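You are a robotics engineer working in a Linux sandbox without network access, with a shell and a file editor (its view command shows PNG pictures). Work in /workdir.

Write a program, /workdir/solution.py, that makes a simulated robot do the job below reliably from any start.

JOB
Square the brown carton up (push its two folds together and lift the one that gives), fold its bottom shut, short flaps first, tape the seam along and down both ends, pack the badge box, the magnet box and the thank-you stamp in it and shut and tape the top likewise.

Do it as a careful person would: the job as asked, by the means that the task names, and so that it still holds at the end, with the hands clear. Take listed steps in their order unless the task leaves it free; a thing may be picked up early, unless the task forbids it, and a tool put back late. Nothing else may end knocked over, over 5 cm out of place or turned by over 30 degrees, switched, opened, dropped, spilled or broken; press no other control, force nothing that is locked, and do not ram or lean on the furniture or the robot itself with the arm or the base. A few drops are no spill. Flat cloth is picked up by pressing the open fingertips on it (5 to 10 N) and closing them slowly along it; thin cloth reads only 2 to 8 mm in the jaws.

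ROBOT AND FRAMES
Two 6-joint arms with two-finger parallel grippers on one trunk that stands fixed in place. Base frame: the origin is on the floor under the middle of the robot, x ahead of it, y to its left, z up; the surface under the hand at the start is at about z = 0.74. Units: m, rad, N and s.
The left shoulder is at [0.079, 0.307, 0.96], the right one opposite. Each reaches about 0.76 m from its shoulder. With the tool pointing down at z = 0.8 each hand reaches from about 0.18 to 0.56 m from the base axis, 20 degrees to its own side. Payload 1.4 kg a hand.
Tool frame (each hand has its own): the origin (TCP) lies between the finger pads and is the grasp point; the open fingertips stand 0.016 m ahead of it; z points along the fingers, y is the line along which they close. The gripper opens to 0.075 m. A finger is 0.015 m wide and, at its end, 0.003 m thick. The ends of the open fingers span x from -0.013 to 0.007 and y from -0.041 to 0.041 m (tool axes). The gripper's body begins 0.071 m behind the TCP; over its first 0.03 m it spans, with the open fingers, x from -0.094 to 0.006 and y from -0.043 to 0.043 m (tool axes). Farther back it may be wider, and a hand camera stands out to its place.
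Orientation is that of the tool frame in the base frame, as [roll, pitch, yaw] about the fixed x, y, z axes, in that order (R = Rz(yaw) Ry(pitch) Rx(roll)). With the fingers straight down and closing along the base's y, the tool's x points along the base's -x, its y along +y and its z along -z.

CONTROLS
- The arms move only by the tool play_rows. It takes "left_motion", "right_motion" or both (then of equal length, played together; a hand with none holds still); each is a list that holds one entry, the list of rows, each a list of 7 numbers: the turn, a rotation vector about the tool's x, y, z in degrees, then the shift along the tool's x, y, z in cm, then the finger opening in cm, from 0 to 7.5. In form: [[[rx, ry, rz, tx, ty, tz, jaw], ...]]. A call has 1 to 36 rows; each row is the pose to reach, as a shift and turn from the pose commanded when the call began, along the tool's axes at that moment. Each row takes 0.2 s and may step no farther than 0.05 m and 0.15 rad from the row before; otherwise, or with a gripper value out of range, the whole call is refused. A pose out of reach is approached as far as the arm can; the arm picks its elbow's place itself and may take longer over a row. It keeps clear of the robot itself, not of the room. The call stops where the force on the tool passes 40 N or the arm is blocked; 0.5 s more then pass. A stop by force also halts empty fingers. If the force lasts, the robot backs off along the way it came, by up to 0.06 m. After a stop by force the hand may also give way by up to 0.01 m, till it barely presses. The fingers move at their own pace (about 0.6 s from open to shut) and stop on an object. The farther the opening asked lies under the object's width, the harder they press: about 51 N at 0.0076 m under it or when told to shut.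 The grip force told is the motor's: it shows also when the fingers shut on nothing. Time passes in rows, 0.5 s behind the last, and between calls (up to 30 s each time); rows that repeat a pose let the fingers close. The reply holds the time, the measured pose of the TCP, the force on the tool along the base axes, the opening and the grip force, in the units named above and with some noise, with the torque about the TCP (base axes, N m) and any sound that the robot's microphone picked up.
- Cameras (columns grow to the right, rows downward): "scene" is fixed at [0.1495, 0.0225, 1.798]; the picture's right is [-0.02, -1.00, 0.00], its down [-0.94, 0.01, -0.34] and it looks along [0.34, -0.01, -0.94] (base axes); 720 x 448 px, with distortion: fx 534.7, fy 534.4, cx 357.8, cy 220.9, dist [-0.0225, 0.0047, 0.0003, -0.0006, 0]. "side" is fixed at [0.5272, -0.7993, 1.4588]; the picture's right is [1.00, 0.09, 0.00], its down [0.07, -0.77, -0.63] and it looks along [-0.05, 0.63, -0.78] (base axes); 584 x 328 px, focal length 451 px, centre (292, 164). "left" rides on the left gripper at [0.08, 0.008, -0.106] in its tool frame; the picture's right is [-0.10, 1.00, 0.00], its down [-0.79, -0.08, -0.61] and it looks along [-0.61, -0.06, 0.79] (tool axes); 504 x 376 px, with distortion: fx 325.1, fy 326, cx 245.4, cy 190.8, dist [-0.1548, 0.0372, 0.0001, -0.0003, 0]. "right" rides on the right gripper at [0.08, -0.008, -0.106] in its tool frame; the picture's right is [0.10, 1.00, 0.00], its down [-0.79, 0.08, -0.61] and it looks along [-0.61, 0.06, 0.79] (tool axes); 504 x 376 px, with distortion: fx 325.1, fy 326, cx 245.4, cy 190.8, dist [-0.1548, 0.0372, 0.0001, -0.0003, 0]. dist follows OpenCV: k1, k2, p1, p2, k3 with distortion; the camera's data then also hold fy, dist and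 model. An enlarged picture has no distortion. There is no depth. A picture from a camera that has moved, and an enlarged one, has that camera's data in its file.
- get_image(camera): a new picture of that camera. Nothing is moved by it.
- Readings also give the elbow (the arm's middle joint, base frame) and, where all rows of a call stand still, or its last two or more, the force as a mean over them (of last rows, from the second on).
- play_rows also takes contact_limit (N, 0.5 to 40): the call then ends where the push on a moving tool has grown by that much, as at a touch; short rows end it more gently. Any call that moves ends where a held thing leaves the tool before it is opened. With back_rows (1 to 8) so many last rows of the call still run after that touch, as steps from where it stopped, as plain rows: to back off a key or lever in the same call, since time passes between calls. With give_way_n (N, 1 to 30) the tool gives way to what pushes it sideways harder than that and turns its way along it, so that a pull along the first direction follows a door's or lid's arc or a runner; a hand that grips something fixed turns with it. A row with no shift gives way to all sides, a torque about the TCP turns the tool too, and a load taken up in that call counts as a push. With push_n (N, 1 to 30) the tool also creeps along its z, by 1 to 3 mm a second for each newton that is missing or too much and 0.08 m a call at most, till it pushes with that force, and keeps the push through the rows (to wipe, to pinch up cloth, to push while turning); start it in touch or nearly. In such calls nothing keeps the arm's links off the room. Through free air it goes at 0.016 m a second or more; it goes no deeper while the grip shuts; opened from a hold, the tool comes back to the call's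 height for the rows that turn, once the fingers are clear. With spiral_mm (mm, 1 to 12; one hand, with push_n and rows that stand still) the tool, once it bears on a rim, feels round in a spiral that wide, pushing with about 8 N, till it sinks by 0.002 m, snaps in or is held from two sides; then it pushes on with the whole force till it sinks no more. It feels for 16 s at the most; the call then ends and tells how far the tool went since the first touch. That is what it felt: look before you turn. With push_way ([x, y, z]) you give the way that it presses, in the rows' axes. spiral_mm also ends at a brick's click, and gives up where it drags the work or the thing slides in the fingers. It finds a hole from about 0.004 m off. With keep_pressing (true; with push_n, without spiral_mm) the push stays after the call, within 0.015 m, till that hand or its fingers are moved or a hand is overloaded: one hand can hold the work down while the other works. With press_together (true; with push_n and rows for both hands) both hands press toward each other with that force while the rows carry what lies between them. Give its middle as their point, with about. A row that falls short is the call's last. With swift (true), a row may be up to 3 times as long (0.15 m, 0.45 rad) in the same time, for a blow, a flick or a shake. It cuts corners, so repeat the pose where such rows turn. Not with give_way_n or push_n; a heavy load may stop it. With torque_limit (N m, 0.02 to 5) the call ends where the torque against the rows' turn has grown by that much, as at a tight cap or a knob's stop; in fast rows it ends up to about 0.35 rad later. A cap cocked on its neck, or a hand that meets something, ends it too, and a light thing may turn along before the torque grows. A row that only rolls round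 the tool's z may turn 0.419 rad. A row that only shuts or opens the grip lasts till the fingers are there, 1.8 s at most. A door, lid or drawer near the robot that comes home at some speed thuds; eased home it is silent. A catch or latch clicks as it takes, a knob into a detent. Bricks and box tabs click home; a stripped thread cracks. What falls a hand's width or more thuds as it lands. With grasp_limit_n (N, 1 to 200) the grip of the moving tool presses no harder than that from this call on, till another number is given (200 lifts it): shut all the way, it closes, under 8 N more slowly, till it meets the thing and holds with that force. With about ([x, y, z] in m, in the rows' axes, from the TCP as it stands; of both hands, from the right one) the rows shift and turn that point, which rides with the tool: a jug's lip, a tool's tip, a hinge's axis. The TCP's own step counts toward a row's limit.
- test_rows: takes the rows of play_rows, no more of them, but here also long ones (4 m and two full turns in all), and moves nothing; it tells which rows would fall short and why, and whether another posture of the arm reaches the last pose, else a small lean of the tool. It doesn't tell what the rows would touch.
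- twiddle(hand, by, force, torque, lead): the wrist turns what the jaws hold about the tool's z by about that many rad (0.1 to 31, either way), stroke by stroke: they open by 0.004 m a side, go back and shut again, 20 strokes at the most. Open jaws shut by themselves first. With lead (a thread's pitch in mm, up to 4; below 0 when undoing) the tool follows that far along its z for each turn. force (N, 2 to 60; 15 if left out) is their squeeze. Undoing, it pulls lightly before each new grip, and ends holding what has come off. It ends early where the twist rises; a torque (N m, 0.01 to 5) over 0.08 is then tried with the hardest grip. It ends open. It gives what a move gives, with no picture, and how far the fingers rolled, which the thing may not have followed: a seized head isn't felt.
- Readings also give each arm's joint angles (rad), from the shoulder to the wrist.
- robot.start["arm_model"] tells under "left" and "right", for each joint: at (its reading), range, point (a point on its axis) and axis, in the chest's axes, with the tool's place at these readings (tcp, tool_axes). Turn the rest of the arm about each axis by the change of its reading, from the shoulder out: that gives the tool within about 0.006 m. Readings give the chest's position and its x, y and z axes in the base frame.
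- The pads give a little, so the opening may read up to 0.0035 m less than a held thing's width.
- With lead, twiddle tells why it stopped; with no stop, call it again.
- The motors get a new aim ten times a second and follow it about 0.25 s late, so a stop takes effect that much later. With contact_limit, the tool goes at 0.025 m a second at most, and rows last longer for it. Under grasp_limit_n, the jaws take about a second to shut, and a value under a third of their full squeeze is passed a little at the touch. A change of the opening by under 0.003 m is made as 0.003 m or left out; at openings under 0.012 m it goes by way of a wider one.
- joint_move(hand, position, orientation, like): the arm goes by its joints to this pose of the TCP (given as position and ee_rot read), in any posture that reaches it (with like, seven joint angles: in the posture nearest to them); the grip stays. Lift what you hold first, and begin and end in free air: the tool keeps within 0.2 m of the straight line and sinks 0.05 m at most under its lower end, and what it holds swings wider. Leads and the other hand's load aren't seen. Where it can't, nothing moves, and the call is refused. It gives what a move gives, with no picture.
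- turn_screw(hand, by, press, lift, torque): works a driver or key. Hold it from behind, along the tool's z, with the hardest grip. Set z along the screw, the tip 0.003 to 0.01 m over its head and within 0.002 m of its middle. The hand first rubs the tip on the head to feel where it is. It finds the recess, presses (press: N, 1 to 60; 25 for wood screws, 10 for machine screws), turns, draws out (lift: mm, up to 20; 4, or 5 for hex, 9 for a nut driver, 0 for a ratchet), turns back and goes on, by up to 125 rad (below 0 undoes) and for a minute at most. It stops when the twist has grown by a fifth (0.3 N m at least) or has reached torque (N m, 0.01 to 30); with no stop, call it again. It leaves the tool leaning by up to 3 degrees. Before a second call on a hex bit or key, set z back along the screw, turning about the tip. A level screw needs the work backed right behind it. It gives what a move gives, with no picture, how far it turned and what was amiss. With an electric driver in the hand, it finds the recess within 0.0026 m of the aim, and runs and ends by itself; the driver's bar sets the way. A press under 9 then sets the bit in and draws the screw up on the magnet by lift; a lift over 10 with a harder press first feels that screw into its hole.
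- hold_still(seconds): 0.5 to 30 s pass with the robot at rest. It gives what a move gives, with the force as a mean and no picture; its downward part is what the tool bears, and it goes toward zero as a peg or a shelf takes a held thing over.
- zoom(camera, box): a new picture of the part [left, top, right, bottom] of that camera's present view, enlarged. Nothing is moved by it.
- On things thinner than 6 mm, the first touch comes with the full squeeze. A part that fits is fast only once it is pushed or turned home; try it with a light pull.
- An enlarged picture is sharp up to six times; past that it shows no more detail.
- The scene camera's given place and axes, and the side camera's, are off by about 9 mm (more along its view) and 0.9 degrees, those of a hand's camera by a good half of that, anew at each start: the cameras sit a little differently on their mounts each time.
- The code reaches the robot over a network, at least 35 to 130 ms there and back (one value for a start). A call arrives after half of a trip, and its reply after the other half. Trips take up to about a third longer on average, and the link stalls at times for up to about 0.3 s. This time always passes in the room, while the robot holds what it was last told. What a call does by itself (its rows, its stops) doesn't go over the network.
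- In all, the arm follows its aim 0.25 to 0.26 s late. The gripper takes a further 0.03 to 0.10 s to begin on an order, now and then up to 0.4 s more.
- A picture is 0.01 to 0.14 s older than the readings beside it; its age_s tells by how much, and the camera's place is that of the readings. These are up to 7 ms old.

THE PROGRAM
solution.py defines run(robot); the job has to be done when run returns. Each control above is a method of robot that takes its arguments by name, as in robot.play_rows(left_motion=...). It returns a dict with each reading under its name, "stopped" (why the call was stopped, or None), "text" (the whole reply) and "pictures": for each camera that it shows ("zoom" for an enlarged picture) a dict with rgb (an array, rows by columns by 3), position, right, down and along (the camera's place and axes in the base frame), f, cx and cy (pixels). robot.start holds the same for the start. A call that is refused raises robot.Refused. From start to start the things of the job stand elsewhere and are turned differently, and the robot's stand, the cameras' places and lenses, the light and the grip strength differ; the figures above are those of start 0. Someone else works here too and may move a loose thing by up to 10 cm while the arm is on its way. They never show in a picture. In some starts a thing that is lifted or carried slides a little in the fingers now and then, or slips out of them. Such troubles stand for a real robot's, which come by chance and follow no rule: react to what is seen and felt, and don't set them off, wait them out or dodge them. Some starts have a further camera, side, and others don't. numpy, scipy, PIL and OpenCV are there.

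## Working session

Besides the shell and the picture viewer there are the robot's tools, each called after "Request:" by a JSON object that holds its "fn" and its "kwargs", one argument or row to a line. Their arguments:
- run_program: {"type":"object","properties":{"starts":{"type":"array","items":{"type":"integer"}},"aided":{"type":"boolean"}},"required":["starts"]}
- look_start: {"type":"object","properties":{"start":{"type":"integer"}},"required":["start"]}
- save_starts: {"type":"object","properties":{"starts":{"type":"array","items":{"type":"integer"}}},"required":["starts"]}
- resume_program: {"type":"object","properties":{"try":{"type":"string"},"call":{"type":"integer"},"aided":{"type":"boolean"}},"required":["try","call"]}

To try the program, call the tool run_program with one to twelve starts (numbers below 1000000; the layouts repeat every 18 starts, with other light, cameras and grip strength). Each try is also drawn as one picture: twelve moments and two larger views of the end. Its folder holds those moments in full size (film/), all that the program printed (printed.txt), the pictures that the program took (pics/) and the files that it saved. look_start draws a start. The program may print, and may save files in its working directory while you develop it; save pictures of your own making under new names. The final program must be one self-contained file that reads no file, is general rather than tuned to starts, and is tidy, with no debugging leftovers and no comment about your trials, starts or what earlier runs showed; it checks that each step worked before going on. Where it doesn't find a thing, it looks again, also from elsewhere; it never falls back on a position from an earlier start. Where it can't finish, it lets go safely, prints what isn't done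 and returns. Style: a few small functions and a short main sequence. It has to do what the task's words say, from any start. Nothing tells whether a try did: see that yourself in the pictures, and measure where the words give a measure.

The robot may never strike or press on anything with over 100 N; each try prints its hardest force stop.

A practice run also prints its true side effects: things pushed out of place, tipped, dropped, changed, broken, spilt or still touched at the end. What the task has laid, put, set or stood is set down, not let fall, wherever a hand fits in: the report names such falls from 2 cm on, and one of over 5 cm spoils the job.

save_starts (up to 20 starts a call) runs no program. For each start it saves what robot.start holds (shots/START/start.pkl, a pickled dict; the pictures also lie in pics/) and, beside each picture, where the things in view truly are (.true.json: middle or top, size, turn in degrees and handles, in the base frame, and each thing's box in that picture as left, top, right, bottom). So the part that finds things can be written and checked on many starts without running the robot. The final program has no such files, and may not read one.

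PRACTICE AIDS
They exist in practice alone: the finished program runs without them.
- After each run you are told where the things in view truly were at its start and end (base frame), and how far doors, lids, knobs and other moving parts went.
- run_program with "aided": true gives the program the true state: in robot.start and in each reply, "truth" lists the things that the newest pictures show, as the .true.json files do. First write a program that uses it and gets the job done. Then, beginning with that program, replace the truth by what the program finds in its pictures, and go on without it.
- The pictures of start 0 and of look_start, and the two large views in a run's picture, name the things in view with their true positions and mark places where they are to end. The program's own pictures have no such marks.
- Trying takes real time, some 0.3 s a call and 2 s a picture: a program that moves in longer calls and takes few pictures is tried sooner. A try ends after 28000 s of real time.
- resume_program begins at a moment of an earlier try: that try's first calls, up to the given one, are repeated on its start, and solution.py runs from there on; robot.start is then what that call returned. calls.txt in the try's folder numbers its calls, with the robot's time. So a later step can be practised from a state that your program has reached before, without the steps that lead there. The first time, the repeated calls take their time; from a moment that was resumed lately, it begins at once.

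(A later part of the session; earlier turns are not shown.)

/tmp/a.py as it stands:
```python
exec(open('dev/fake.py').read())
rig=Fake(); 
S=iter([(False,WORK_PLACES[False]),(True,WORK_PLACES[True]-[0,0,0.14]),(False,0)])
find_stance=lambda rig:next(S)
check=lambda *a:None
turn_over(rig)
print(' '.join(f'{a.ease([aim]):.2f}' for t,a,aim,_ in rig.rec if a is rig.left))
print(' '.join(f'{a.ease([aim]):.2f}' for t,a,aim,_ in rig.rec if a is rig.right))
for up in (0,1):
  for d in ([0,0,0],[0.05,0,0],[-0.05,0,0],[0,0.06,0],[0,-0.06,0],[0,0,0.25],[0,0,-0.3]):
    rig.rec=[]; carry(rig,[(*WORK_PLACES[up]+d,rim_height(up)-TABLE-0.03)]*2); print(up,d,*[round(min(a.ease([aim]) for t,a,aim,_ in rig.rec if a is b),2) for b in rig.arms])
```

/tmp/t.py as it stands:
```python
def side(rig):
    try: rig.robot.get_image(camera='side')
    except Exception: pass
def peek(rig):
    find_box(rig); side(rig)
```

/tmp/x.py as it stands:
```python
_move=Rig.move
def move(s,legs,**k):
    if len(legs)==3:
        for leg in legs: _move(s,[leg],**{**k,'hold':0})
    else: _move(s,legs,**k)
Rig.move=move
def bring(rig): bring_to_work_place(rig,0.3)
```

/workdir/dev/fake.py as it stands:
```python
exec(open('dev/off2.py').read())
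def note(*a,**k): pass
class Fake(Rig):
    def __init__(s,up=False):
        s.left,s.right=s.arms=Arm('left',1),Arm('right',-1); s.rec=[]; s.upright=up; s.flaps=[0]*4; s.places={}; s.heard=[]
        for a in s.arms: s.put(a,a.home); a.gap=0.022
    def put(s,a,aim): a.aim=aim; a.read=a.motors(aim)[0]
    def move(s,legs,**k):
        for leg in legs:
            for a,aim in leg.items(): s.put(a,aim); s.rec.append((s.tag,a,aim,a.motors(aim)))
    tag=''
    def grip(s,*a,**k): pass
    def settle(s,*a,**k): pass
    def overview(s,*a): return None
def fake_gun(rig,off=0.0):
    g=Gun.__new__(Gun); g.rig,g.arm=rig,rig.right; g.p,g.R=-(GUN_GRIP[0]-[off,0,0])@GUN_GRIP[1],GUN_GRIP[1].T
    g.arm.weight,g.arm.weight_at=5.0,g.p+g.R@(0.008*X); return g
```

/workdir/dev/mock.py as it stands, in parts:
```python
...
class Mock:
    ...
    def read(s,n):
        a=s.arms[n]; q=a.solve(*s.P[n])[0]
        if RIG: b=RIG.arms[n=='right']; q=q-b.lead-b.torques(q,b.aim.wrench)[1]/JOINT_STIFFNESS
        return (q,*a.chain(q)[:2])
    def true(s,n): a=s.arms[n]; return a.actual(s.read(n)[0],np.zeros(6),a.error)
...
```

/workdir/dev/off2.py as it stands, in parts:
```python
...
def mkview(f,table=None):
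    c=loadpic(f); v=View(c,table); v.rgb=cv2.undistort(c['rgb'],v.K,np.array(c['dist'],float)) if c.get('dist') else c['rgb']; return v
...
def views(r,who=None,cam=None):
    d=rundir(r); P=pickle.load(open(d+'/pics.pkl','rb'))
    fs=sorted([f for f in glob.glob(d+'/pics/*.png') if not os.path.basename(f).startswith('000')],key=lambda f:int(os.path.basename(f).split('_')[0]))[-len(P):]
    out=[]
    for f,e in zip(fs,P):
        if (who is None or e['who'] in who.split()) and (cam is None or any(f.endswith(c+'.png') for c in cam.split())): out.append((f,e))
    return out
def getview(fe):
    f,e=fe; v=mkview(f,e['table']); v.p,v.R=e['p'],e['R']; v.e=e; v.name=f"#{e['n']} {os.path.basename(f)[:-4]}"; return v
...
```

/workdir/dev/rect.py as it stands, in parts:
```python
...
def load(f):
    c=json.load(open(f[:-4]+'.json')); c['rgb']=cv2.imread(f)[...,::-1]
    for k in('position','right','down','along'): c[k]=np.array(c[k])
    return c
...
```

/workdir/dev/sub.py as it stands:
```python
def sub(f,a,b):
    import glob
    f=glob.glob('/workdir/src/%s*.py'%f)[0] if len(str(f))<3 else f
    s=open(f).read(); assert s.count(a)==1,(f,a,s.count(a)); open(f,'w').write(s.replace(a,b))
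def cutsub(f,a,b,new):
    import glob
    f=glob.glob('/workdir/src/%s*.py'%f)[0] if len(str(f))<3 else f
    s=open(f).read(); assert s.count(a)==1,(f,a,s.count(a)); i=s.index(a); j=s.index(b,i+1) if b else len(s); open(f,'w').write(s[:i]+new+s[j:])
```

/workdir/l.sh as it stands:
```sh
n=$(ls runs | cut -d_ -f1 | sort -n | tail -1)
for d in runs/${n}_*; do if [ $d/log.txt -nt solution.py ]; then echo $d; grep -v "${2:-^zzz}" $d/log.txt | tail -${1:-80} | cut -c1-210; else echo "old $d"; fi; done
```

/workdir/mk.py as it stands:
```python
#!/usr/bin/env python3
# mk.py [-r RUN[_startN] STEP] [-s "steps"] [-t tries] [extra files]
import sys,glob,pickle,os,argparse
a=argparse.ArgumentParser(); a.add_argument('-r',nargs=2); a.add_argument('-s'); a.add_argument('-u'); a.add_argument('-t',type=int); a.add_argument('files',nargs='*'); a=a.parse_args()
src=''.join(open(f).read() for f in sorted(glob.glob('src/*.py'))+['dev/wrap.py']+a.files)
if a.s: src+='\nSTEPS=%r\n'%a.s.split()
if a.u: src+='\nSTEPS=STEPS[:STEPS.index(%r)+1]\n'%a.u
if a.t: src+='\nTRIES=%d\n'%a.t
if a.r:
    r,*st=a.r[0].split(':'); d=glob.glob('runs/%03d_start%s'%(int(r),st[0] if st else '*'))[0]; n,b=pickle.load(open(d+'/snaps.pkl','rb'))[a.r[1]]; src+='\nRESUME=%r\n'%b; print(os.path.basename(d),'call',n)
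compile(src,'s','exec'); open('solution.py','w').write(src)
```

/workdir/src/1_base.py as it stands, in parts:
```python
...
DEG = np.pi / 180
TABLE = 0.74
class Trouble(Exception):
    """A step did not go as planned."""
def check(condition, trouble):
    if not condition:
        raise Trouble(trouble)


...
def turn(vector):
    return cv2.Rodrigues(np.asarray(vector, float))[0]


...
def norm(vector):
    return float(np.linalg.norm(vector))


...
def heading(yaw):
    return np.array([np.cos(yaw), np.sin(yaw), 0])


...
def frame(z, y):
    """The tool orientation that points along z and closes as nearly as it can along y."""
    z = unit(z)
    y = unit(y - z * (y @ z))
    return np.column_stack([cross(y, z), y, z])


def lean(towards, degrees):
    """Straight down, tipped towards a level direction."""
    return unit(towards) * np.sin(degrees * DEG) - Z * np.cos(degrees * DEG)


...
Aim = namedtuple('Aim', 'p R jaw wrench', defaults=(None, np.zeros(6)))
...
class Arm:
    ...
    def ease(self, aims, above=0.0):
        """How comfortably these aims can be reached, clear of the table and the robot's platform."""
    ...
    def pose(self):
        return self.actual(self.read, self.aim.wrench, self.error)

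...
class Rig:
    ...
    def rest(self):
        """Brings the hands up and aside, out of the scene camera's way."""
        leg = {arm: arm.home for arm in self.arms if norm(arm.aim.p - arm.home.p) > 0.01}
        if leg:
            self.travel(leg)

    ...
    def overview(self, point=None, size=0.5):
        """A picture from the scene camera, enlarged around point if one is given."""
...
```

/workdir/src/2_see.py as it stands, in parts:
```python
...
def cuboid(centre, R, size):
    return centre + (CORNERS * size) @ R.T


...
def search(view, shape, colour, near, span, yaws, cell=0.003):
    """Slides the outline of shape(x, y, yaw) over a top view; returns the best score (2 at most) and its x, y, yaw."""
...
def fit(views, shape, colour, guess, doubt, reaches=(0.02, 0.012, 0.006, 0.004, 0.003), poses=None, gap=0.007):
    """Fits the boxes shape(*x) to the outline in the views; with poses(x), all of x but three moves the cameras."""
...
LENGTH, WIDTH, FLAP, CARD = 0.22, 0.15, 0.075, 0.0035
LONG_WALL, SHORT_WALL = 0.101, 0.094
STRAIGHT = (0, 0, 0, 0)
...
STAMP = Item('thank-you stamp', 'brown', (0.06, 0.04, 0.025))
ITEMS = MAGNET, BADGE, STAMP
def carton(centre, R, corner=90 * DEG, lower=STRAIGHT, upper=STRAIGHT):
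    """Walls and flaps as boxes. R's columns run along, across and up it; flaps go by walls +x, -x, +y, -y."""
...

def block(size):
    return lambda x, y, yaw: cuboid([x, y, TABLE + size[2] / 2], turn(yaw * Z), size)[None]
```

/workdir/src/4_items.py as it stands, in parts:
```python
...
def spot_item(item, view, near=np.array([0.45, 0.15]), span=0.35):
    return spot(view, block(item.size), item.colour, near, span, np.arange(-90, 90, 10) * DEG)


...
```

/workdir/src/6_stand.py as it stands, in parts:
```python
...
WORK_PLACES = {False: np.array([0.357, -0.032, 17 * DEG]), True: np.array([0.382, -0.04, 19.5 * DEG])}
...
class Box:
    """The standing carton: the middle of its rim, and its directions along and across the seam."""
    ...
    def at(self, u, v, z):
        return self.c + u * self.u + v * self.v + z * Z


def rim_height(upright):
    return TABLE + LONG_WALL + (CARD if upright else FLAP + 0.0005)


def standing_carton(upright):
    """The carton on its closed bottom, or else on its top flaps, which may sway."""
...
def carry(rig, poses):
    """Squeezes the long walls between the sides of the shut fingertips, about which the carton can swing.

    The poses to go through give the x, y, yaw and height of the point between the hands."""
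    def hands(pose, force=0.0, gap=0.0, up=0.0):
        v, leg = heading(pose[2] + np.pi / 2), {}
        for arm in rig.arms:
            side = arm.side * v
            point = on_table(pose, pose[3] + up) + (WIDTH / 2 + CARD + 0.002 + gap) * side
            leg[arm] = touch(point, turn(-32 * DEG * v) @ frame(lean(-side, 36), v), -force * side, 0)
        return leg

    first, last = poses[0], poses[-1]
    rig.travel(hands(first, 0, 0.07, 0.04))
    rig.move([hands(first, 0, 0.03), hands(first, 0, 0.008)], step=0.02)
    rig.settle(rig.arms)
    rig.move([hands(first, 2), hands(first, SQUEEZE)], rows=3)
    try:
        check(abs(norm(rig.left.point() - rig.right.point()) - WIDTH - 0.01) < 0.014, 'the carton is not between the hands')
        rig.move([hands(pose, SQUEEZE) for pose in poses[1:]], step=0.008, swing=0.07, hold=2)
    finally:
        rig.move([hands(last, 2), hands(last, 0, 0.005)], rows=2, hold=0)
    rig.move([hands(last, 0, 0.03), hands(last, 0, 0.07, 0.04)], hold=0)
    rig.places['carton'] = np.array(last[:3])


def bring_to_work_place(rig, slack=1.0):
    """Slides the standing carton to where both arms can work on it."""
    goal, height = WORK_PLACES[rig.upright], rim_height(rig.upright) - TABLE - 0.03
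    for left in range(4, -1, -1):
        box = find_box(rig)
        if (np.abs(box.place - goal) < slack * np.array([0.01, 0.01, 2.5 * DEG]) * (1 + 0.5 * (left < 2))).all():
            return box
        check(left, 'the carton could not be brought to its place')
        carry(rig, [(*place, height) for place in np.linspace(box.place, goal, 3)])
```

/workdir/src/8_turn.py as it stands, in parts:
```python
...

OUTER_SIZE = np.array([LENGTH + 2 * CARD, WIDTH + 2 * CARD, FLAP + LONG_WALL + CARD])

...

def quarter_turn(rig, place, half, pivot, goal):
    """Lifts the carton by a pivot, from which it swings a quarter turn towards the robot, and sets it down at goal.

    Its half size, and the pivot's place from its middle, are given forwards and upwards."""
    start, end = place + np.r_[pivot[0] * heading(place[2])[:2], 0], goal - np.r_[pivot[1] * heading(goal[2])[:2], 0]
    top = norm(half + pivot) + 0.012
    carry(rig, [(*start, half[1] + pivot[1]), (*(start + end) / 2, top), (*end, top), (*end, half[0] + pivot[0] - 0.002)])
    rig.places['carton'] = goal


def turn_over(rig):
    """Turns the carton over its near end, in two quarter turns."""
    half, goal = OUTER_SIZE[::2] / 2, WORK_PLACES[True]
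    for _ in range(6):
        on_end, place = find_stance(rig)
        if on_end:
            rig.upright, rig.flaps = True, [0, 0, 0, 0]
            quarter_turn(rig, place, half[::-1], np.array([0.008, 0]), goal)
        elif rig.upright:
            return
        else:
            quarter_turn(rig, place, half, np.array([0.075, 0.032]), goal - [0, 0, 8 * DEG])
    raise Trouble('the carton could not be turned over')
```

View /workdir/v/m.png

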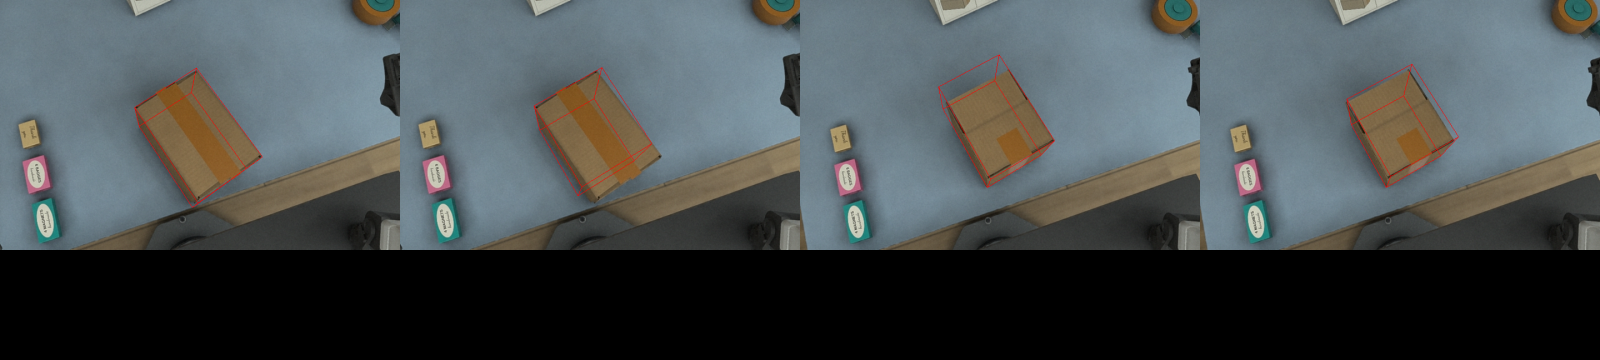

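```bash
cd /workdir && python3 - <<'E'
exec(open('dev/sub.py').read())
f='src/8_turn.py'
cutsub(f,"OUTER_SIZE =","def quarter_turn",'''HALF_SIZE = np.array([LENGTH / 2 + CARD, (FLAP + LONG_WALL + CARD) / 2])


def carton_on_end(x, y, yaw, corner=90 * DEG):
    """The carton on a short wall; yaw points from its closed bottom to its open top."""
    centre = np.array([x, y, TABLE + HALF_SIZE[0]]) - (FLAP - CARD) / 2 * heading(yaw)
    R = turn(yaw * Z) @ turn(-90 * DEG * Y) @ turn((90 * DEG - corner) * Z)
    return carton(centre, R, corner, STRAIGHT, np.full(4, 90 * DEG))


def find_stance(rig):
    """Whether the carton stands on end, and its x, y and yaw."""
    rig.rest()
    x, y, yaw = rig.places['carton']
    view, fits = rig.overview(np.array([x, y, TABLE + 0.1]), 0.65), []
    for on_end, shape in enumerate((standing_carton(True), carton_on_end)):
        score, place = search(view, shape, 'brown', np.array([x, y]), 0.16, yaw + np.arange(-40, 41, 4) * DEG)
        found = fit([view], shape, 'brown', np.r_[place, 90 * DEG], [0.02, 0.02, 0.1, 0.1])
        fits.append((2 * score + found.seen, on_end, found))
    _, on_end, found = max(fits)
    note('stance', [(round(s, 2), f.x.round(3), round(f.seen, 2), round(f.matched, 2)) for s, _, f in fits])  #dev
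    check(found.seen > 0.3 and found.matched > 0.7, 'the carton does not stand as it should')
    rig.places['carton'] = found.x[:3]
    return on_end, found.x[:3]


''')
sub(f,"    half, goal = OUTER_SIZE[::2] / 2, WORK_PLACES[True]\n","    goal = WORK_PLACES[True]\n")
sub(f,"place, half[::-1], np","place, HALF_SIZE[::-1], np")
sub(f,"place, half, np.array([0.075, 0.032])","place, HALF_SIZE, np.array([0.075, 0.028])")
sub(2,'''def block(size):
    return lambda x, y, yaw: cuboid([x, y, TABLE + size[2] / 2], turn(yaw * Z), size)[None]
''','''def item_shape(item):
    return lambda x, y, yaw: cuboid([x, y, TABLE + item.size[2] / 2], turn(yaw * Z), item.size)[None]
''')
sub(4,"block(item.size)","item_shape(item)")
E
./mk.py -r 76 end -s "turn_over bring peek" -t 1 /tmp/t.py /tmp/x.py
```

```text
076_start5 call 270
```

Request:
{"fn": "resume_program", "kwargs": {
  "try": "076_start5",
  "call": 270,
  "aided": true
}}

```text
start 5: the program ran to its end; ended at 575 s after 72 calls; force stops 0; side effects: none; picture: runs/084_start5/film.png
truly, at the start (base frame, m): badge box middle [0.568, 0.063, 0.755], turned -179.0 degrees; brown carton inside top [0.39, -0.209, 0.818], turned -117.0 degrees; magnet box middle [0.428, 0.013, 0.757], turned 23.0 degrees; thank-you stamp middle [0.595, -0.097, 0.752], turned -149.0 degrees; brown carton back wall middle [0.362, -0.363, 0.751], turned to 178.0 degrees (shut 90.0, open 0.0); brown carton back bottom flap middle [0.283, -0.323, 0.751], turned to 0.0 degrees (shut 90.0, open 0.0); brown carton right wall middle [0.346, -0.395, 0.744], turned to 2.0 degrees (shut 90.0, open 0.0); brown carton right bottom flap middle [0.27, -0.356, 0.744], turned to -0.0 degrees (shut 90.0, open 0.0); brown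 carton back top flap middle [0.441, -0.403, 0.751], turned to 0.0 degrees (shut 90.0, open 0.0); brown carton right top flap middle [0.421, -0.433, 0.744], turned to -0.0 degrees (shut 90.0, open 0.0); brown carton front bottom flap middle [0.35, -0.189, 0.742], turned to 0.0 degrees (shut 90.0, open 0.0); brown carton left wall middle [0.446, -0.198, 0.748], turned to 2.0 degrees (shut 90.0, open 0.0); brown carton left bottom flap middle [0.37, -0.16, 0.748], turned to 0.0 degrees (shut 90.0, open 0.0); brown carton front top flap middle [0.509, -0.27, 0.742], turned to 0.0 degrees (shut 90.0, open 0.0); brown carton left top flap middle [0.521, -0.237, 0.748], turned to 0.0 degrees (shut 90.0, open 0.0); teal tape gun middle [0.556, -0.662, 0.769], turned 19.0 degrees
truly, at the end (base frame, m): brown carton middle [0.363, 0.028, 0.792], turned 19.0 degrees; badge box middle [0.408, 0.321, 0.755], turned 179.0 degrees; brown carton inside top [0.388, -0.044, 0.748], turned 19.0 degrees; magnet box middle [0.304, 0.322, 0.757], turned 0.0 degrees; thank-you stamp middle [0.507, 0.32, 0.752], turned -180.0 degrees; brown carton back top flap middle [0.419, -0.114, 0.881], turned to 1.3 degrees (shut 90.0, open 0.0); brown carton left top flap middle [0.286, -0.081, 0.877], turned to 0.1 degrees (shut 90.0, open 0.0); brown carton back wall middle [0.42, -0.115, 0.792], turned to 92.5 degrees (shut 90.0, open 0.0); brown carton left wall middle [0.286, -0.081, 0.792], turned to 87.5 degrees (shut 90.0, open 0.0); brown carton front top flap middle [0.363, 0.028, 0.881], turned to 0.8 degrees (shut 90.0, open 0.0); brown carton left bottom flap middle [0.321, -0.066, 0.747], turned to 91.6 degrees (shut 90.0, open 0.0)
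truly, parts that move: brown carton back wall turns from 90 (shut) to 0 (open) degrees: 178 at the start, 92.5 to 178 on the way, 92.5 at the end; brown carton back bottom flap turns from 90 (shut) to 0 (open) degrees: 0 at the start, 0 to 90.4 on the way, 90.3 at the end; brown carton right wall turns from 90 (shut) to 0 (open) degrees: 2 at the start, 2 to 87.5 on the way, 87.5 at the end; brown carton right bottom flap turns from 90 (shut) to 0 (open) degrees: -0 at the start, -0 to 94.5 on the way, 91.3 at the end; brown carton back top flap turns from 90 (shut) to 0 (open) degrees: 0 at the start, 0 to 1.6 on the way, 1.3 at the end; brown carton right top flap turns from 90 (shut) to 0 (open) degrees: -0 at the start, -0 to 0.6 on the way, 0.4 at the end; brown carton front bottom flap turns from 90 (shut) to 0 (open) degrees: 0 at the start, 0 to 90.4 on the way, 90.3 at the end; brown carton left wall turns from 90 (shut) to 0 (open) degrees: 2 at the start, 2 to 87.5 on the way, 87.5 at the end
bring: the carton could not be brought to its place
```

```bash
cd /workdir && ./l.sh 70 "pic\|back_off\|withdraw\|F\[-\?[0-3] -\?[0-2] -\?[0-3]\] g[0-9]* |" | sed 's/ B9.*T/ T/'
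```

```text
runs/084_start5
== turn_over #270 454s C[358 -41 866] el-90 az17 W88 T0/0/1/2
  stance [(4.38, array([ 0.357, -0.043,  0.288,  1.541]), 0.83, 0.87), (3.14, array([ 0.369, -0.034,  0.288,  1.513]), 0.45, 0.77)]
#276 464s carry |l[407 55 859] e[1 0 1]0d F[-3 9 0] g0 |r[449 -99 855] e[-3 1 -3]1d F[5 -6 0] g0 C[358 -44 866] el-90 az16 W88 T0/0/1/2
#277 468s carry |l[373 45 970] e[1 0 -5]0d F[0 6 -3] g0 |r[409 -112 972] e[-3 0 -2]0d F[1 -4 -1] g0 C[383 -38 898] el-1 az72 W88 T0/0/1/1
#278 470s carry |l[339 35 973] e[0 1 -1]0d F[1 4 0] g0 |r[368 -124 972] e[-3 1 -2]1d F[3 -7 0] g0 C[345 -47 901] el-1 az27 W88 T0/0/1/1
#279 472s carry |l[336 35 924] e[-2 1 -2]1d F[0 7 2] g0 |r[368 -123 926] e[-3 2 0]1d F[0 -6 3] g0 C[345 -49 854] el0 az-72 W88 T0/1/1/1
#282 477s rest C[346 -50 853] el0 az-76 W88 T0/1/1/1
  stance [(3.79, array([ 0.407, -0.045,  0.19 ,  1.581]), 0.52, 0.79), (4.59, array([ 0.381, -0.045,  0.192,  1.527]), 0.94, 0.98)]
#288 486s carry |l[376 34 856] e[2 -1 3]1d F[-1 8 1] g0 |r[404 -123 855] e[0 0 1]0d F[2 -8 0] g0 C[346 -54 854] el0 az-76 W88 T0/1/1/1
#289 488s carry |l[366 33 904] e[2 -2 2]1d F[-1 5 -3] g0 |r[408 -121 900] e[1 -2 -2]1d F[1 -5 -2] g0 C[357 -53 869] el35 az19 W88 T0/0/1/1
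#290 489s carry |l[356 34 904] e[1 -2 2]1d F[0 4 1] g0 |r[409 -118 900] e[0 -2 -2]1d F[-1 -5 0] g0 C[366 -51 856] el42 az15 W88 T0/0/1/1
#291 492s carry |l[354 39 833] e[-1 2 -3]2d F[-2 6 2] g0 |r[403 -115 834] e[-5 1 -2]1d F[1 -6 1] g0 C[370 -44 812] el79 az19 W88 T0/0/1/1
#294 497s rest C[369 -44 792] el90 az20 W88 T0/0/1/1
  stance [(4.59, array([ 0.368, -0.045,  0.328,  1.616]), 0.9, 0.93), (3.12, array([ 0.378, -0.035,  0.339,  1.508]), 0.45, 0.85)]
== bring #295 497s C[369 -44 792] el90 az20 W88 T0/0/1/1
  box [368 -46] [19 93 0 0 5 1 1] 0.95 0.98 true C[369 -44 792] el90 az20 W88 T0/0/1/1
#301 507s carry |l[342 31 814] e[1 1 0]0d F[-5 9 2] g0 |r[392 -122 814] e[-2 0 0]0d F[4 -7 -1] g0 C[370 -47 792] el90 az20 W88 T0/0/1/1
#302 508s carry |l[356 37 814] e[1 1 -1]1d F[-4 7 1] g0 |r[407 -116 813] e[-2 0 -1]1d F[-2 -7 2] g0 C[385 -41 792] el90 az20 W88 T0/0/1/1
#305 514s rest C[385 -41 792] el90 az20 W88 T0/0/1/1
  box [384 -44] [20 93 0 1 0 1 1] 0.94 0.99 true C[385 -41 792] el90 az20 W88 T0/0/1/1
#308 520s carry |l[352 40 810] e[-2 0 -4]1d F[-1 3 1] g0 |r[413 -129 812] e[-1 -2 -3]1d F[3 0 -1] g0 C[385 -41 792] el90 az20 W88 T0/0/1/1
#311 524s carry |l[359 31 816] e[2 -1 1]1d F[-4 9 0] g0 |r[411 -120 813] e[0 -1 -2]0d F[4 -7 -2] g0 C[388 -46 792] el90 az20 W88 T0/0/1/1
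#312 526s carry |l[359 33 817] e[4 -3 2]1d F[0 4 -1] g0 |r[411 -120 813] e[2 -4 -2]1d F[5 -6 0] g0 C[388 -45 792] el90 az20 W88 T0/0/1/1
#315 532s rest C[386 -44 792] el90 az20 W88 T0/0/1/1
  box [386 -46] [20 93 0 1 0 1 1] 0.95 1.0 true C[386 -44 792] el90 az20 W88 T0/0/1/1
#321 542s carry |l[361 30 817] e[3 0 3]1d F[-3 10 2] g0 |r[413 -123 815] e[-1 -1 0]0d F[5 -7 -1] g0 C[389 -48 792] el90 az20 W88 T0/0/1/1
#322 543s carry |l[359 33 818] e[4 -3 4]1d F[-1 4 0] g0 |r[411 -119 814] e[2 -3 0]1d F[5 -7 -1] g0 C[386 -45 792] el90 az20 W88 T0/0/1/1
#323 544s carry |l[351 41 812] e[-2 0 -2]0d F[0 -3 -1] g0 |r[410 -122 814] e[0 -1 0]1d F[-1 1 0] g0 C[386 -44 792] el90 az20 W88 T0/0/1/1
#325 550s rest C[386 -44 792] el90 az20 W88 T0/0/1/1
  box [385 -46] [20 93 0 1 1 1 1] 0.95 0.99 true C[386 -44 792] el90 az20 W88 T0/0/1/1
#331 559s carry |l[359 30 814] e[1 1 -1]0d F[-5 9 1] g0 |r[412 -121 815] e[0 1 0]0d F[5 -7 -2] g0 C[388 -47 792] el90 az20 W88 T0/0/1/1
#332 561s carry |l[357 35 815] e[2 -1 0]1d F[0 4 0] g0 |r[410 -117 814] e[1 -1 0]1d F[6 -7 -2] g0 C[386 -43 792] el90 az19 W88 T0/0/1/1
#335 567s rest C[386 -43 792] el90 az19 W88 T0/0/1/1
  box [385 -45] [19 93 0 1 1 1 1] 0.96 1.0 true C[386 -43 792] el90 az19 W88 T0/0/1/1
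  TROUBLE bring the carton could not be brought to its place
== FAILED bring
```

```bash
cd /workdir && python3 - <<'E'
exec(open('dev/sub.py').read())
f='src/8_turn.py'
sub(6,"turn(-32 * DEG * v)","turn(-pose[4] * DEG * v)")
sub(6,"The poses to go through give the x, y, yaw and height of the point between the hands.","Each pose on the way gives the x, y, yaw and height of the point between the hands, and their lean forwards.")
sub(6,"(*place, height) for","(*place, height, 25) for")
cutsub(f,"def quarter_turn",None,'''def quarter_turn(rig, place, half, pivot, goal, forwards):
    """Lifts the carton by a pivot, from which it swings a quarter turn towards the robot, and sets it down at goal.

    Its half size, and the pivot's place from its middle, are given forwards and upwards."""
    start, end = place + np.r_[pivot[0] * heading(place[2])[:2], 0], goal - np.r_[pivot[1] * heading(goal[2])[:2], 0]
    top = norm(half + pivot) + 0.012
    carry(rig, [(*start, half[1] + pivot[1], forwards), (*(start + end) / 2, top, 30), (*end, top, 58),
                (*end, half[0] + pivot[0] - 0.003, 58)])
    rig.places['carton'] = goal


def turn_over(rig):
    """Turns the carton over its near end, in two quarter turns."""
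    goal = WORK_PLACES[True]
    for _ in range(6):
        on_end, place = find_stance(rig)
        if on_end:
            rig.upright, rig.flaps = True, [0, 0, 0, 0]
            quarter_turn(rig, place, HALF_SIZE[::-1], np.array([0.018, -0.003]), goal, 0)
        elif rig.upright:
            return
        else:
            quarter_turn(rig, place, HALF_SIZE, np.array([0.075, 0.022]), goal - [0, 0, 12 * DEG], 25)
    raise Trouble('the carton could not be turned over')
''')
E
sed -i 's/-\[0,0,0.14\]/-[0,0,0.2]/; s/TABLE-0.03)/TABLE-0.03,25)/' /tmp/a.py; python3 /tmp/a.py;  ./mk.py -r 76 end -s "turn_over peek" -t 1 /tmp/t.py /tmp/x.py
```

```text
0.57 0.62 0.67 0.71 0.76 0.98 0.58 0.34 0.27 0.26 0.24 0.42 0.86 0.82 0.84 0.86 0.88 0.71 0.29 0.31 0.29 0.25 0.19 0.08
0.76 0.86 0.88 0.88 0.88 0.89 0.56 0.43 0.43 0.43 0.43 0.59 0.36 0.58 0.63 0.64 0.64 0.88 0.65 0.56 0.56 0.57 0.58 0.60
0 [0, 0, 0] 0.53 0.71
0 [0.05, 0, 0] 0.54 0.63
0 [-0.05, 0, 0] 0.44 0.53
0 [0, 0.06, 0] 0.5 0.77
0 [0, -0.06, 0] 0.54 0.54
0 [0, 0, 0.25] 0.49 0.4
0 [0, 0, -0.3] 0.53 0.53
1 [0, 0, 0] 0.2 0.8
1 [0.05, 0, 0] 0.49 0.74
1 [-0.05, 0, 0] -0.05 0.61
1 [0, 0.06, 0] 0.2 0.84
1 [0, -0.06, 0] 0.2 0.69
1 [0, 0, 0.25] -0.01 0.49
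1 [0, 0, -0.3] 0.55 0.67
076_start5 call 270
```

Request:
{"fn": "resume_program", "kwargs": {
  "try": "076_start5",
  "call": 270,
  "aided": true
}}

```text
start 5: the program ran to its end; ended at 497 s after 25 calls; force stops 0; side effects: none; picture: runs/085_start5/film.png
truly, at the start (base frame, m): badge box middle [0.568, 0.063, 0.755], turned -179.0 degrees; brown carton inside top [0.39, -0.209, 0.818], turned -117.0 degrees; magnet box middle [0.428, 0.013, 0.757], turned 23.0 degrees; thank-you stamp middle [0.595, -0.097, 0.752], turned -149.0 degrees; brown carton back wall middle [0.362, -0.363, 0.751], turned to 178.0 degrees (shut 90.0, open 0.0); brown carton back bottom flap middle [0.283, -0.323, 0.751], turned to 0.0 degrees (shut 90.0, open 0.0); brown carton right wall middle [0.346, -0.395, 0.744], turned to 2.0 degrees (shut 90.0, open 0.0); brown carton right bottom flap middle [0.27, -0.356, 0.744], turned to -0.0 degrees (shut 90.0, open 0.0); brown carton back top flap middle [0.441, -0.403, 0.751], turned to 0.0 degrees (shut 90.0, open 0.0); brown carton right top flap middle [0.421, -0.433, 0.744], turned to -0.0 degrees (shut 90.0, open 0.0); brown carton front bottom flap middle [0.35, -0.189, 0.742], turned to 0.0 degrees (shut 90.0, open 0.0); brown carton left wall middle [0.446, -0.198, 0.748], turned to 2.0 degrees (shut 90.0, open 0.0); brown carton left bottom flap middle [0.37, -0.16, 0.748], turned to 0.0 degrees (shut 90.0, open 0.0); brown carton front top flap middle [0.509, -0.27, 0.742], turned to 0.0 degrees (shut 90.0, open 0.0); brown carton left top flap middle [0.521, -0.237, 0.748], turned to 0.0 degrees (shut 90.0, open 0.0); teal tape gun middle [0.556, -0.662, 0.769], turned 19.0 degrees
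truly, at the end (base frame, m): brown carton middle [0.376, 0.036, 0.792], turned 19.0 degrees; badge box middle [0.408, 0.321, 0.755], turned 179.0 degrees; brown carton inside top [0.401, -0.036, 0.748], turned 19.0 degrees; magnet box middle [0.304, 0.322, 0.757], turned 0.0 degrees; thank-you stamp middle [0.507, 0.32, 0.752], turned -180.0 degrees; brown carton left top flap middle [0.299, -0.072, 0.877], turned to 0.1 degrees (shut 90.0, open 0.0); brown carton back top flap middle [0.432, -0.106, 0.881], turned to 1.4 degrees (shut 90.0, open 0.0); brown carton front top flap middle [0.376, 0.036, 0.881], turned to 0.7 degrees (shut 90.0, open 0.0); brown carton left wall middle [0.299, -0.072, 0.792], turned to 87.5 degrees (shut 90.0, open 0.0); brown carton back wall middle [0.433, -0.107, 0.792], turned to 92.5 degrees (shut 90.0, open 0.0)
truly, parts that move: brown carton back wall turns from 90 (shut) to 0 (open) degrees: 178 at the start, 92.5 to 178 on the way, 92.5 at the end; brown carton back bottom flap turns from 90 (shut) to 0 (open) degrees: 0 at the start, 0 to 90.4 on the way, 90.4 at the end; brown carton right wall turns from 90 (shut) to 0 (open) degrees: 2 at the start, 2 to 87.5 on the way, 87.5 at the end; brown carton right bottom flap turns from 90 (shut) to 0 (open) degrees: -0 at the start, -0 to 94.5 on the way, 92.4 at the end; brown carton back top flap turns from 90 (shut) to 0 (open) degrees: 0 at the start, 0 to 1.6 on the way, 1.4 at the end; brown carton right top flap turns from 90 (shut) to 0 (open) degrees: -0 at the start, -0 to 1.3 on the way, 1.2 at the end; brown carton front bottom flap turns from 90 (shut) to 0 (open) degrees: 0 at the start, 0 to 90.4 on the way, 90.4 at the end; brown carton left wall turns from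 90 (shut) to 0 (open) degrees: 2 at the start, 2 to 87.5 on the way, 87.5 at the end
```

```bash
cd /workdir && ./l.sh 70 "pic\|back_off\|withdraw\|F\[-\?[0-3] -\?[0-2] -\?[0-3]\] g[0-9]* |" | sed 's/ B9.*T/ T/'
```

```text
runs/085_start5
== turn_over #270 454s C[358 -41 866] el-90 az17 W88 T0/0/1/2
  stance [(4.38, array([ 0.357, -0.043,  0.288,  1.541]), 0.83, 0.87), (3.14, array([ 0.369, -0.034,  0.288,  1.513]), 0.45, 0.77)]
#276 464s carry |l[408 55 853] e[2 0 1]0d F[-4 7 0] g0 |r[450 -98 852] e[-1 1 1]0d F[4 -7 -1] g0 C[359 -44 866] el-90 az16 W88 T0/0/1/2
#277 468s carry |l[377 47 966] e[0 1 -5]1d F[0 5 -2] g0 |r[410 -110 973] e[-2 1 2]0d F[2 -4 -2] g0 C[402 -33 896] el17 az4 W88 T0/0/1/2
#278 470s carry |l[346 38 967] e[-4 1 -3]1d F[2 5 0] g0 |r[365 -122 973] e[-6 1 2]1d F[3 -5 1] g0 C[371 -43 898] el23 az4 W88 T0/0/1/2
#279 472s carry |l[354 41 926] e[4 4 1]2d F[-1 8 3] g0 |r[378 -117 937] e[8 5 11]3d F[2 -6 4] g0 C[363 -44 859] el8 az-8 W88 T0/0/1/2
#280 473s carry |l[349 41 928] e[0 -1 2]0d F[1 -3 0] g0 |r[373 -126 926] e[1 2 0]0d F[0 0 1] g0 C[371 -44 853] el0 az-76 W88 T0/1/1/2
#282 477s rest C[371 -44 853] el0 az-76 W88 T0/1/1/2
  stance [(3.85, array([ 0.433, -0.042,  0.136,  1.576]), 0.52, 0.75), (4.49, array([ 0.406, -0.041,  0.134,  1.529]), 0.93, 0.97)]
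#286 484s carry |l[413 41 851] e[-1 0 1]0d F[-5 8 0] g0 |r[433 -117 850] e[-2 2 -1]1d F[3 -8 0] g0 C[371 -47 853] el0 az-76 W88 T0/1/1/2
#287 486s carry |l[381 37 905] e[-4 -2 -2]2d F[0 3 -1] g0 |r[420 -118 901] e[-3 -1 -6]2d F[4 -5 0] g0 C[419 -37 852] el65 az13 W88 T0/1/1/2
#288 489s carry |l[352 36 899] e[-5 -1 -7]3d F[-2 5 0] g0 |r[406 -116 896] e[-6 -1 -10]3d F[4 -4 -1] g0 C[412 -30 856] el45 az18 W88 T0/1/1/2
#289 491s carry |l[362 40 848] e[4 3 3]2d F[-2 6 3] g0 |r[403 -116 836] e[-8 -1 -8]2d F[2 -7 1] g0 C[399 -35 794] el89 az19 W88 T0/1/1/1
#292 496s rest C[399 -34 792] el90 az19 W88 T0/1/1/1
  stance [(4.61, array([ 0.398, -0.036,  0.327,  1.643]), 0.89, 0.92), (3.36, array([ 0.375, -0.037,  0.342,  1.504]), 0.61, 0.74)]
== peek #293 496s C[399 -34 792] el90 az19 W88 T0/1/1/1
  box [399 -37] [19 93 0 2 0 1 1] 0.94 0.99 true C[399 -34 792] el90 az19 W88 T0/1/1/1
== end #295 496s C[399 -34 792] el90 az19 W88 T0/1/1/1
```

```bash
cd /workdir && python3 - <<'E'
exec(open('dev/sub.py').read())
f='src/8_turn.py'
sub(f,"(*end, top, 58),","(*end, top, 30),")
sub(f,"- 0.003, 58)])","- 0.004, 30)])")
sub(f,"np.array([0.018, -0.003]), goal, 0)","np.array([0.014, 0]), goal, 0)")
sub(f,"np.array([0.075, 0.022]), goal - [0, 0, 12 * DEG], 25)","np.array([0.075, 0.028]), goal - [0, 0, 12 * DEG], 30)")
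E
./mk.py -r 76 end -s "turn_over peek" -t 1 /tmp/t.py /tmp/x.py
```

```text
076_start5 call 270
```

Request:
{"fn": "resume_program", "kwargs": {
  "try": "076_start5",
  "call": 270,
  "aided": true
}}

```text
start 5: the program ran to its end; ended at 496 s after 25 calls; force stops 0; side effects: none; picture: runs/086_start5/film.png
truly, at the start (base frame, m): badge box middle [0.568, 0.063, 0.755], turned -179.0 degrees; brown carton inside top [0.39, -0.209, 0.818], turned -117.0 degrees; magnet box middle [0.428, 0.013, 0.757], turned 23.0 degrees; thank-you stamp middle [0.595, -0.097, 0.752], turned -149.0 degrees; brown carton back wall middle [0.362, -0.363, 0.751], turned to 178.0 degrees (shut 90.0, open 0.0); brown carton back bottom flap middle [0.283, -0.323, 0.751], turned to 0.0 degrees (shut 90.0, open 0.0); brown carton right wall middle [0.346, -0.395, 0.744], turned to 2.0 degrees (shut 90.0, open 0.0); brown carton right bottom flap middle [0.27, -0.356, 0.744], turned to -0.0 degrees (shut 90.0, open 0.0); brown carton back top flap middle [0.441, -0.403, 0.751], turned to 0.0 degrees (shut 90.0, open 0.0); brown carton right top flap middle [0.421, -0.433, 0.744], turned to -0.0 degrees (shut 90.0, open 0.0); brown carton front bottom flap middle [0.35, -0.189, 0.742], turned to 0.0 degrees (shut 90.0, open 0.0); brown carton left wall middle [0.446, -0.198, 0.748], turned to 2.0 degrees (shut 90.0, open 0.0); brown carton left bottom flap middle [0.37, -0.16, 0.748], turned to 0.0 degrees (shut 90.0, open 0.0); brown carton front top flap middle [0.509, -0.27, 0.742], turned to 0.0 degrees (shut 90.0, open 0.0); brown carton left top flap middle [0.521, -0.237, 0.748], turned to 0.0 degrees (shut 90.0, open 0.0); teal tape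 gun middle [0.556, -0.662, 0.769], turned 19.0 degrees
truly, at the end (base frame, m): brown carton middle [0.365, 0.032, 0.792], turned 19.0 degrees; badge box middle [0.408, 0.321, 0.755], turned 179.0 degrees; brown carton inside top [0.39, -0.041, 0.748], turned 19.0 degrees; magnet box middle [0.304, 0.322, 0.757], turned 0.0 degrees; thank-you stamp middle [0.507, 0.32, 0.752], turned -180.0 degrees; brown carton back top flap middle [0.421, -0.11, 0.881], turned to 1.4 degrees (shut 90.0, open 0.0); brown carton left top flap middle [0.288, -0.077, 0.877], turned to 0.0 degrees (shut 90.0, open 0.0); brown carton front top flap middle [0.365, 0.031, 0.881], turned to 0.8 degrees (shut 90.0, open 0.0); brown carton back wall middle [0.421, -0.111, 0.792], turned to 92.5 degrees (shut 90.0, open 0.0); brown carton left wall middle [0.287, -0.077, 0.792], turned to 87.5 degrees (shut 90.0, open 0.0); brown carton left bottom flap middle [0.323, -0.063, 0.748], turned to 92.8 degrees (shut 90.0, open 0.0)
truly, parts that move: brown carton back wall turns from 90 (shut) to 0 (open) degrees: 178 at the start, 92.5 to 178 on the way, 92.5 at the end; brown carton back bottom flap turns from 90 (shut) to 0 (open) degrees: 0 at the start, 0 to 90.4 on the way, 90.4 at the end; brown carton right wall turns from 90 (shut) to 0 (open) degrees: 2 at the start, 2 to 87.5 on the way, 87.5 at the end; brown carton right bottom flap turns from 90 (shut) to 0 (open) degrees: -0 at the start, -0 to 94.5 on the way, 92.7 at the end; brown carton back top flap turns from 90 (shut) to 0 (open) degrees: 0 at the start, 0 to 1.6 on the way, 1.4 at the end; brown carton right top flap turns from 90 (shut) to 0 (open) degrees: -0 at the start, -0 to 0.1 on the way, 0.1 at the end;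 brown carton front bottom flap turns from 90 (shut) to 0 (open) degrees: 0 at the start, 0 to 90.4 on the way, 90.4 at the end; brown carton left wall turns from 90 (shut) to 0 (open) degrees: 2 at the start, 2 to 87.5 on the way, 87.5 at the end
```

```bash
cd /workdir && ./l.sh 70 "pic\|back_off\|withdraw\|F\[-\?[0-3] -\?[0-2] -\?[0-3]\] g[0-9]* |" | sed 's/ B9.*T/ T/'
```

```text
runs/086_start5
== turn_over #270 454s C[358 -41 866] el-90 az17 W88 T0/0/1/2
  stance [(4.38, array([ 0.357, -0.043,  0.288,  1.541]), 0.83, 0.87), (3.14, array([ 0.369, -0.034,  0.288,  1.513]), 0.45, 0.77)]
#276 464s carry |l[406 55 857] e[0 0 -1]0d F[-4 8 -1] g0 |r[449 -98 856] e[-3 1 -2]0d F[4 -7 -1] g0 C[358 -44 866] el-90 az16 W88 T0/0/1/1
#277 468s carry |l[377 46 973] e[2 0 -1]0d F[0 5 -2] g0 |r[406 -111 972] e[-2 0 -2]0d F[2 -5 -2] g0 C[385 -36 901] el2 az-0 W88 T0/0/1/1
#278 470s carry |l[344 35 974] e[1 -1 0]0d F[2 5 0] g0 |r[363 -123 974] e[-2 0 0]1d F[3 -6 1] g0 C[346 -47 904] el2 az-14 W88 T0/0/1/1
#279 472s carry |l[340 38 921] e[-3 1 -3]1d F[-1 8 3] g0 |r[362 -121 924] e[-3 2 0]1d F[1 -7 4] g0 C[341 -47 854] el0 az-76 W88 T0/0/1/1
#282 477s rest C[342 -48 853] el0 az-76 W88 T0/0/1/1
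  stance [(3.76, array([ 0.403, -0.046,  0.142,  1.579]), 0.53, 0.78), (4.59, array([ 0.377, -0.045,  0.142,  1.528]), 0.94, 0.98)]
#286 484s carry |l[380 37 854] e[0 0 1]1d F[-5 8 0] g0 |r[401 -121 855] e[-1 1 2]1d F[3 -8 0] g0 C[342 -50 854] el0 az90 W88 T0/0/1/1
#287 486s carry |l[363 35 905] e[-4 -1 0]2d F[0 3 -1] g0 |r[401 -121 902] e[-4 -1 -4]2d F[3 -5 -1] g0 C[356 -48 858] el50 az18 W88 T0/0/1/1
#288 487s carry |l[354 35 906] e[-1 -1 0]1d F[0 4 -1] g0 |r[404 -117 901] e[-4 -1 -5]1d F[-2 -5 -1] g0 C[389 -38 851] el86 az19 W88 T0/0/1/1
#289 490s carry |l[354 37 840] e[-1 1 0]1d F[-4 8 6] g0 |r[406 -115 843] e[-3 1 3]1d F[2 -8 5] g0 C[388 -39 792] el90 az19 W88 T0/0/1/1
#292 495s rest C[388 -39 792] el90 az19 W88 T0/0/1/1
  stance [(4.65, array([ 0.387, -0.04 ,  0.324,  1.635]), 0.91, 0.96), (3.36, array([ 0.362, -0.041,  0.36 ,  1.5  ]), 0.61, 0.75)]
== peek #293 495s C[388 -39 792] el90 az19 W88 T0/0/1/1
  box [388 -41] [19 93 0 1 0 1 1] 0.95 0.99 true C[388 -39 792] el90 az19 W88 T0/0/1/1
== end #295 495s C[388 -39 792] el90 az19 W88 T0/0/1/1
```

```bash
cd /workdir && cat > /tmp/a.py <<'E'
exec(open('dev/fake.py').read())
rig=Fake(); arm=rig.left
for d in ([0,0,0],[0.012,-0.012,0]):
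  box=Box(WORK_PLACES[True]+d,rim_height(True))
  for v in (0.028,-0.028):
    for z in (0.97,0.93,0.89,0.85,0.81,0.775):
        p=box.at(0.006,v,z-box.c[2]); row=[]
        for f,s in ((0,0),(10,0),(0,5),(0,10),(0,15),(0,25),(10,15)):
            R=turn(-s*DEG*box.u)@frame(lean(box.u,f),box.v); row.append(f'{f}/{s}:{arm.ease([Aim(p,R)]):.2f}')
        print(d[0],v,z,*row)
print(R[:,2],box.v)
E
python3 /tmp/a.py
```

```text
0 0.028 0.97 0/0:-0.17 10/0:0.03 0/5:0.04 0/10:0.20 0/15:0.34 0/25:0.61 10/15:0.48
0 0.028 0.93 0/0:0.07 10/0:0.22 0/5:0.23 0/10:0.37 0/15:0.50 0/25:0.76 10/15:0.64
0 0.028 0.89 0/0:0.24 10/0:0.38 0/5:0.38 0/10:0.52 0/15:0.65 0/25:0.91 10/15:0.78
0 0.028 0.85 0/0:0.38 10/0:0.52 0/5:0.52 0/10:0.65 0/15:0.79 0/25:0.77 10/15:0.70
0 0.028 0.81 0/0:0.51 10/0:0.65 0/5:0.65 0/10:0.78 0/15:0.82 0/25:0.77 10/15:0.70
0 0.028 0.775 0/0:0.61 10/0:0.75 0/5:0.75 0/10:0.78 0/15:0.74 0/25:0.65 10/15:0.71
0 -0.028 0.97 0/0:-0.77 10/0:-0.49 0/5:-0.44 0/10:-0.13 0/15:0.16 0/25:0.52 10/15:0.34
0 -0.028 0.93 0/0:-0.44 10/0:-0.14 0/5:-0.13 0/10:0.17 0/15:0.36 0/25:0.68 10/15:0.51
0 -0.028 0.89 0/0:-0.15 10/0:0.11 0/5:0.14 0/10:0.35 0/15:0.52 0/25:0.82 10/15:0.66
0 -0.028 0.85 0/0:0.08 10/0:0.29 0/5:0.32 0/10:0.50 0/15:0.66 0/25:0.92 10/15:0.80
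0 -0.028 0.81 0/0:0.25 10/0:0.43 0/5:0.45 0/10:0.62 0/15:0.78 0/25:0.92 10/15:0.85
0 -0.028 0.775 0/0:0.36 10/0:0.54 0/5:0.56 0/10:0.72 0/15:0.74 0/25:0.65 10/15:0.72
0.012 0.028 0.97 0/0:-0.29 10/0:-0.09 0/5:-0.08 0/10:0.13 0/15:0.29 0/25:0.58 10/15:0.44
0.012 0.028 0.93 0/0:-0.05 10/0:0.15 0/5:0.15 0/10:0.31 0/15:0.46 0/25:0.73 10/15:0.60
0.012 0.028 0.89 0/0:0.16 10/0:0.32 0/5:0.32 0/10:0.47 0/15:0.61 0/25:0.87 10/15:0.75
0.012 0.028 0.85 0/0:0.31 10/0:0.46 0/5:0.46 0/10:0.61 0/15:0.74 0/25:0.86 10/15:0.80
0.012 0.028 0.81 0/0:0.44 10/0:0.59 0/5:0.59 0/10:0.73 0/15:0.87 0/25:0.87 10/15:0.80
0.012 0.028 0.775 0/0:0.54 10/0:0.69 0/5:0.69 0/10:0.78 0/15:0.74 0/25:0.65 10/15:0.72
0.012 -0.028 0.97 0/0:-1.08 10/0:-0.79 0/5:-0.74 0/10:-0.39 0/15:-0.05 0/25:0.47 10/15:0.25
0.012 -0.028 0.93 0/0:-0.75 10/0:-0.45 0/5:-0.40 0/10:-0.05 0/15:0.27 0/25:0.63 10/15:0.45
0.012 -0.028 0.89 0/0:-0.47 10/0:-0.15 0/5:-0.12 0/10:0.24 0/15:0.45 0/25:0.77 10/15:0.61
0.012 -0.028 0.85 0/0:-0.25 10/0:0.09 0/5:0.12 0/10:0.41 0/15:0.59 0/25:0.91 10/15:0.74
0.012 -0.028 0.81 0/0:-0.08 10/0:0.27 0/5:0.29 0/10:0.55 0/15:0.72 0/25:0.93 10/15:0.87
0.012 -0.028 0.775 0/0:0.02 10/0:0.38 0/5:0.39 0/10:0.64 0/15:0.74 0/25:0.65 10/15:0.72
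[ 0.249 -0.182 -0.951] [-0.334  0.943  0.   ]
```

```bash
cd /workdir && cat > /tmp/b.py <<'E'
exec(open('dev/off2.py').read())
yaws=np.arange(-90, 90, 10) * DEG
out=[]
for s in range(18):
    v=mkview(f'shots/{s}/pics/000_scene.png'); T={t['name']:t for t in json.load(open(f'shots/{s}/pics/000_scene.true.json'))['things']}
    r=[]
    for it in ITEMS:
        sc,p=search(v,item_shape(it),it.colour,np.array([0.45,0.15]),0.35,yaws); t=T.get(it.name)
        r.append(f"{sc:.2f}"+('' if t and norm(p[:2]-t['centre'][:2])<0.035 else '!' if t else '?'))
    out.append(f'{s}:'+'/'.join(r))
print(*out)
for run in (86,76):
  for fe in views(run,'find_stance find_box')[:4]:
    v=getview(fe); sc,p=search(v,item_shape(STAMP),'brown',np.array([0.4,-0.08]),0.2,yaws); f=fit([v], item_shape(STAMP), 'brown', p, [0.01, 0.01, 0.15], (0.012, 0.008, 0.005, 0.003), gap=0.005); print(run,round(sc,2),p,round(f.seen,2))
E
python3 /tmp/b.py
```

```text
0:1.72/1.82/1.67 1:0.70!/1.34/1.64 2:1.80/1.73/1.51 3:1.75/1.64/1.68 4:0.74!/1.75/1.07! 5:1.73/1.68/1.68 6:1.77/1.76/1.65 7:1.74/1.81/1.68 8:1.35/0.65!/1.06 9:1.80/1.81/1.63 10:1.55/1.74/1.69 11:0.99/1.57/1.60 12:1.81/1.76/1.67 13:1.79/1.73/1.67 14:1.81/1.73/1.63 15:1.10/1.39/1.60 16:1.69/1.77/1.64 17:0.87/1.33/1.49
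86 0.97 [ 0.313 -0.002  0.175] 0.58
86 0.97 [ 0.289 -0.014  0.349] 0.52
86 0.97 [ 0.289 -0.014  0.349] 0.56
86 1.15 [ 0.205 -0.212  1.047] 0.34
76 1.12 [ 0.304 -0.161  0.175] 0.52
76 1.15 [ 0.205 -0.212  1.047] 0.32
```

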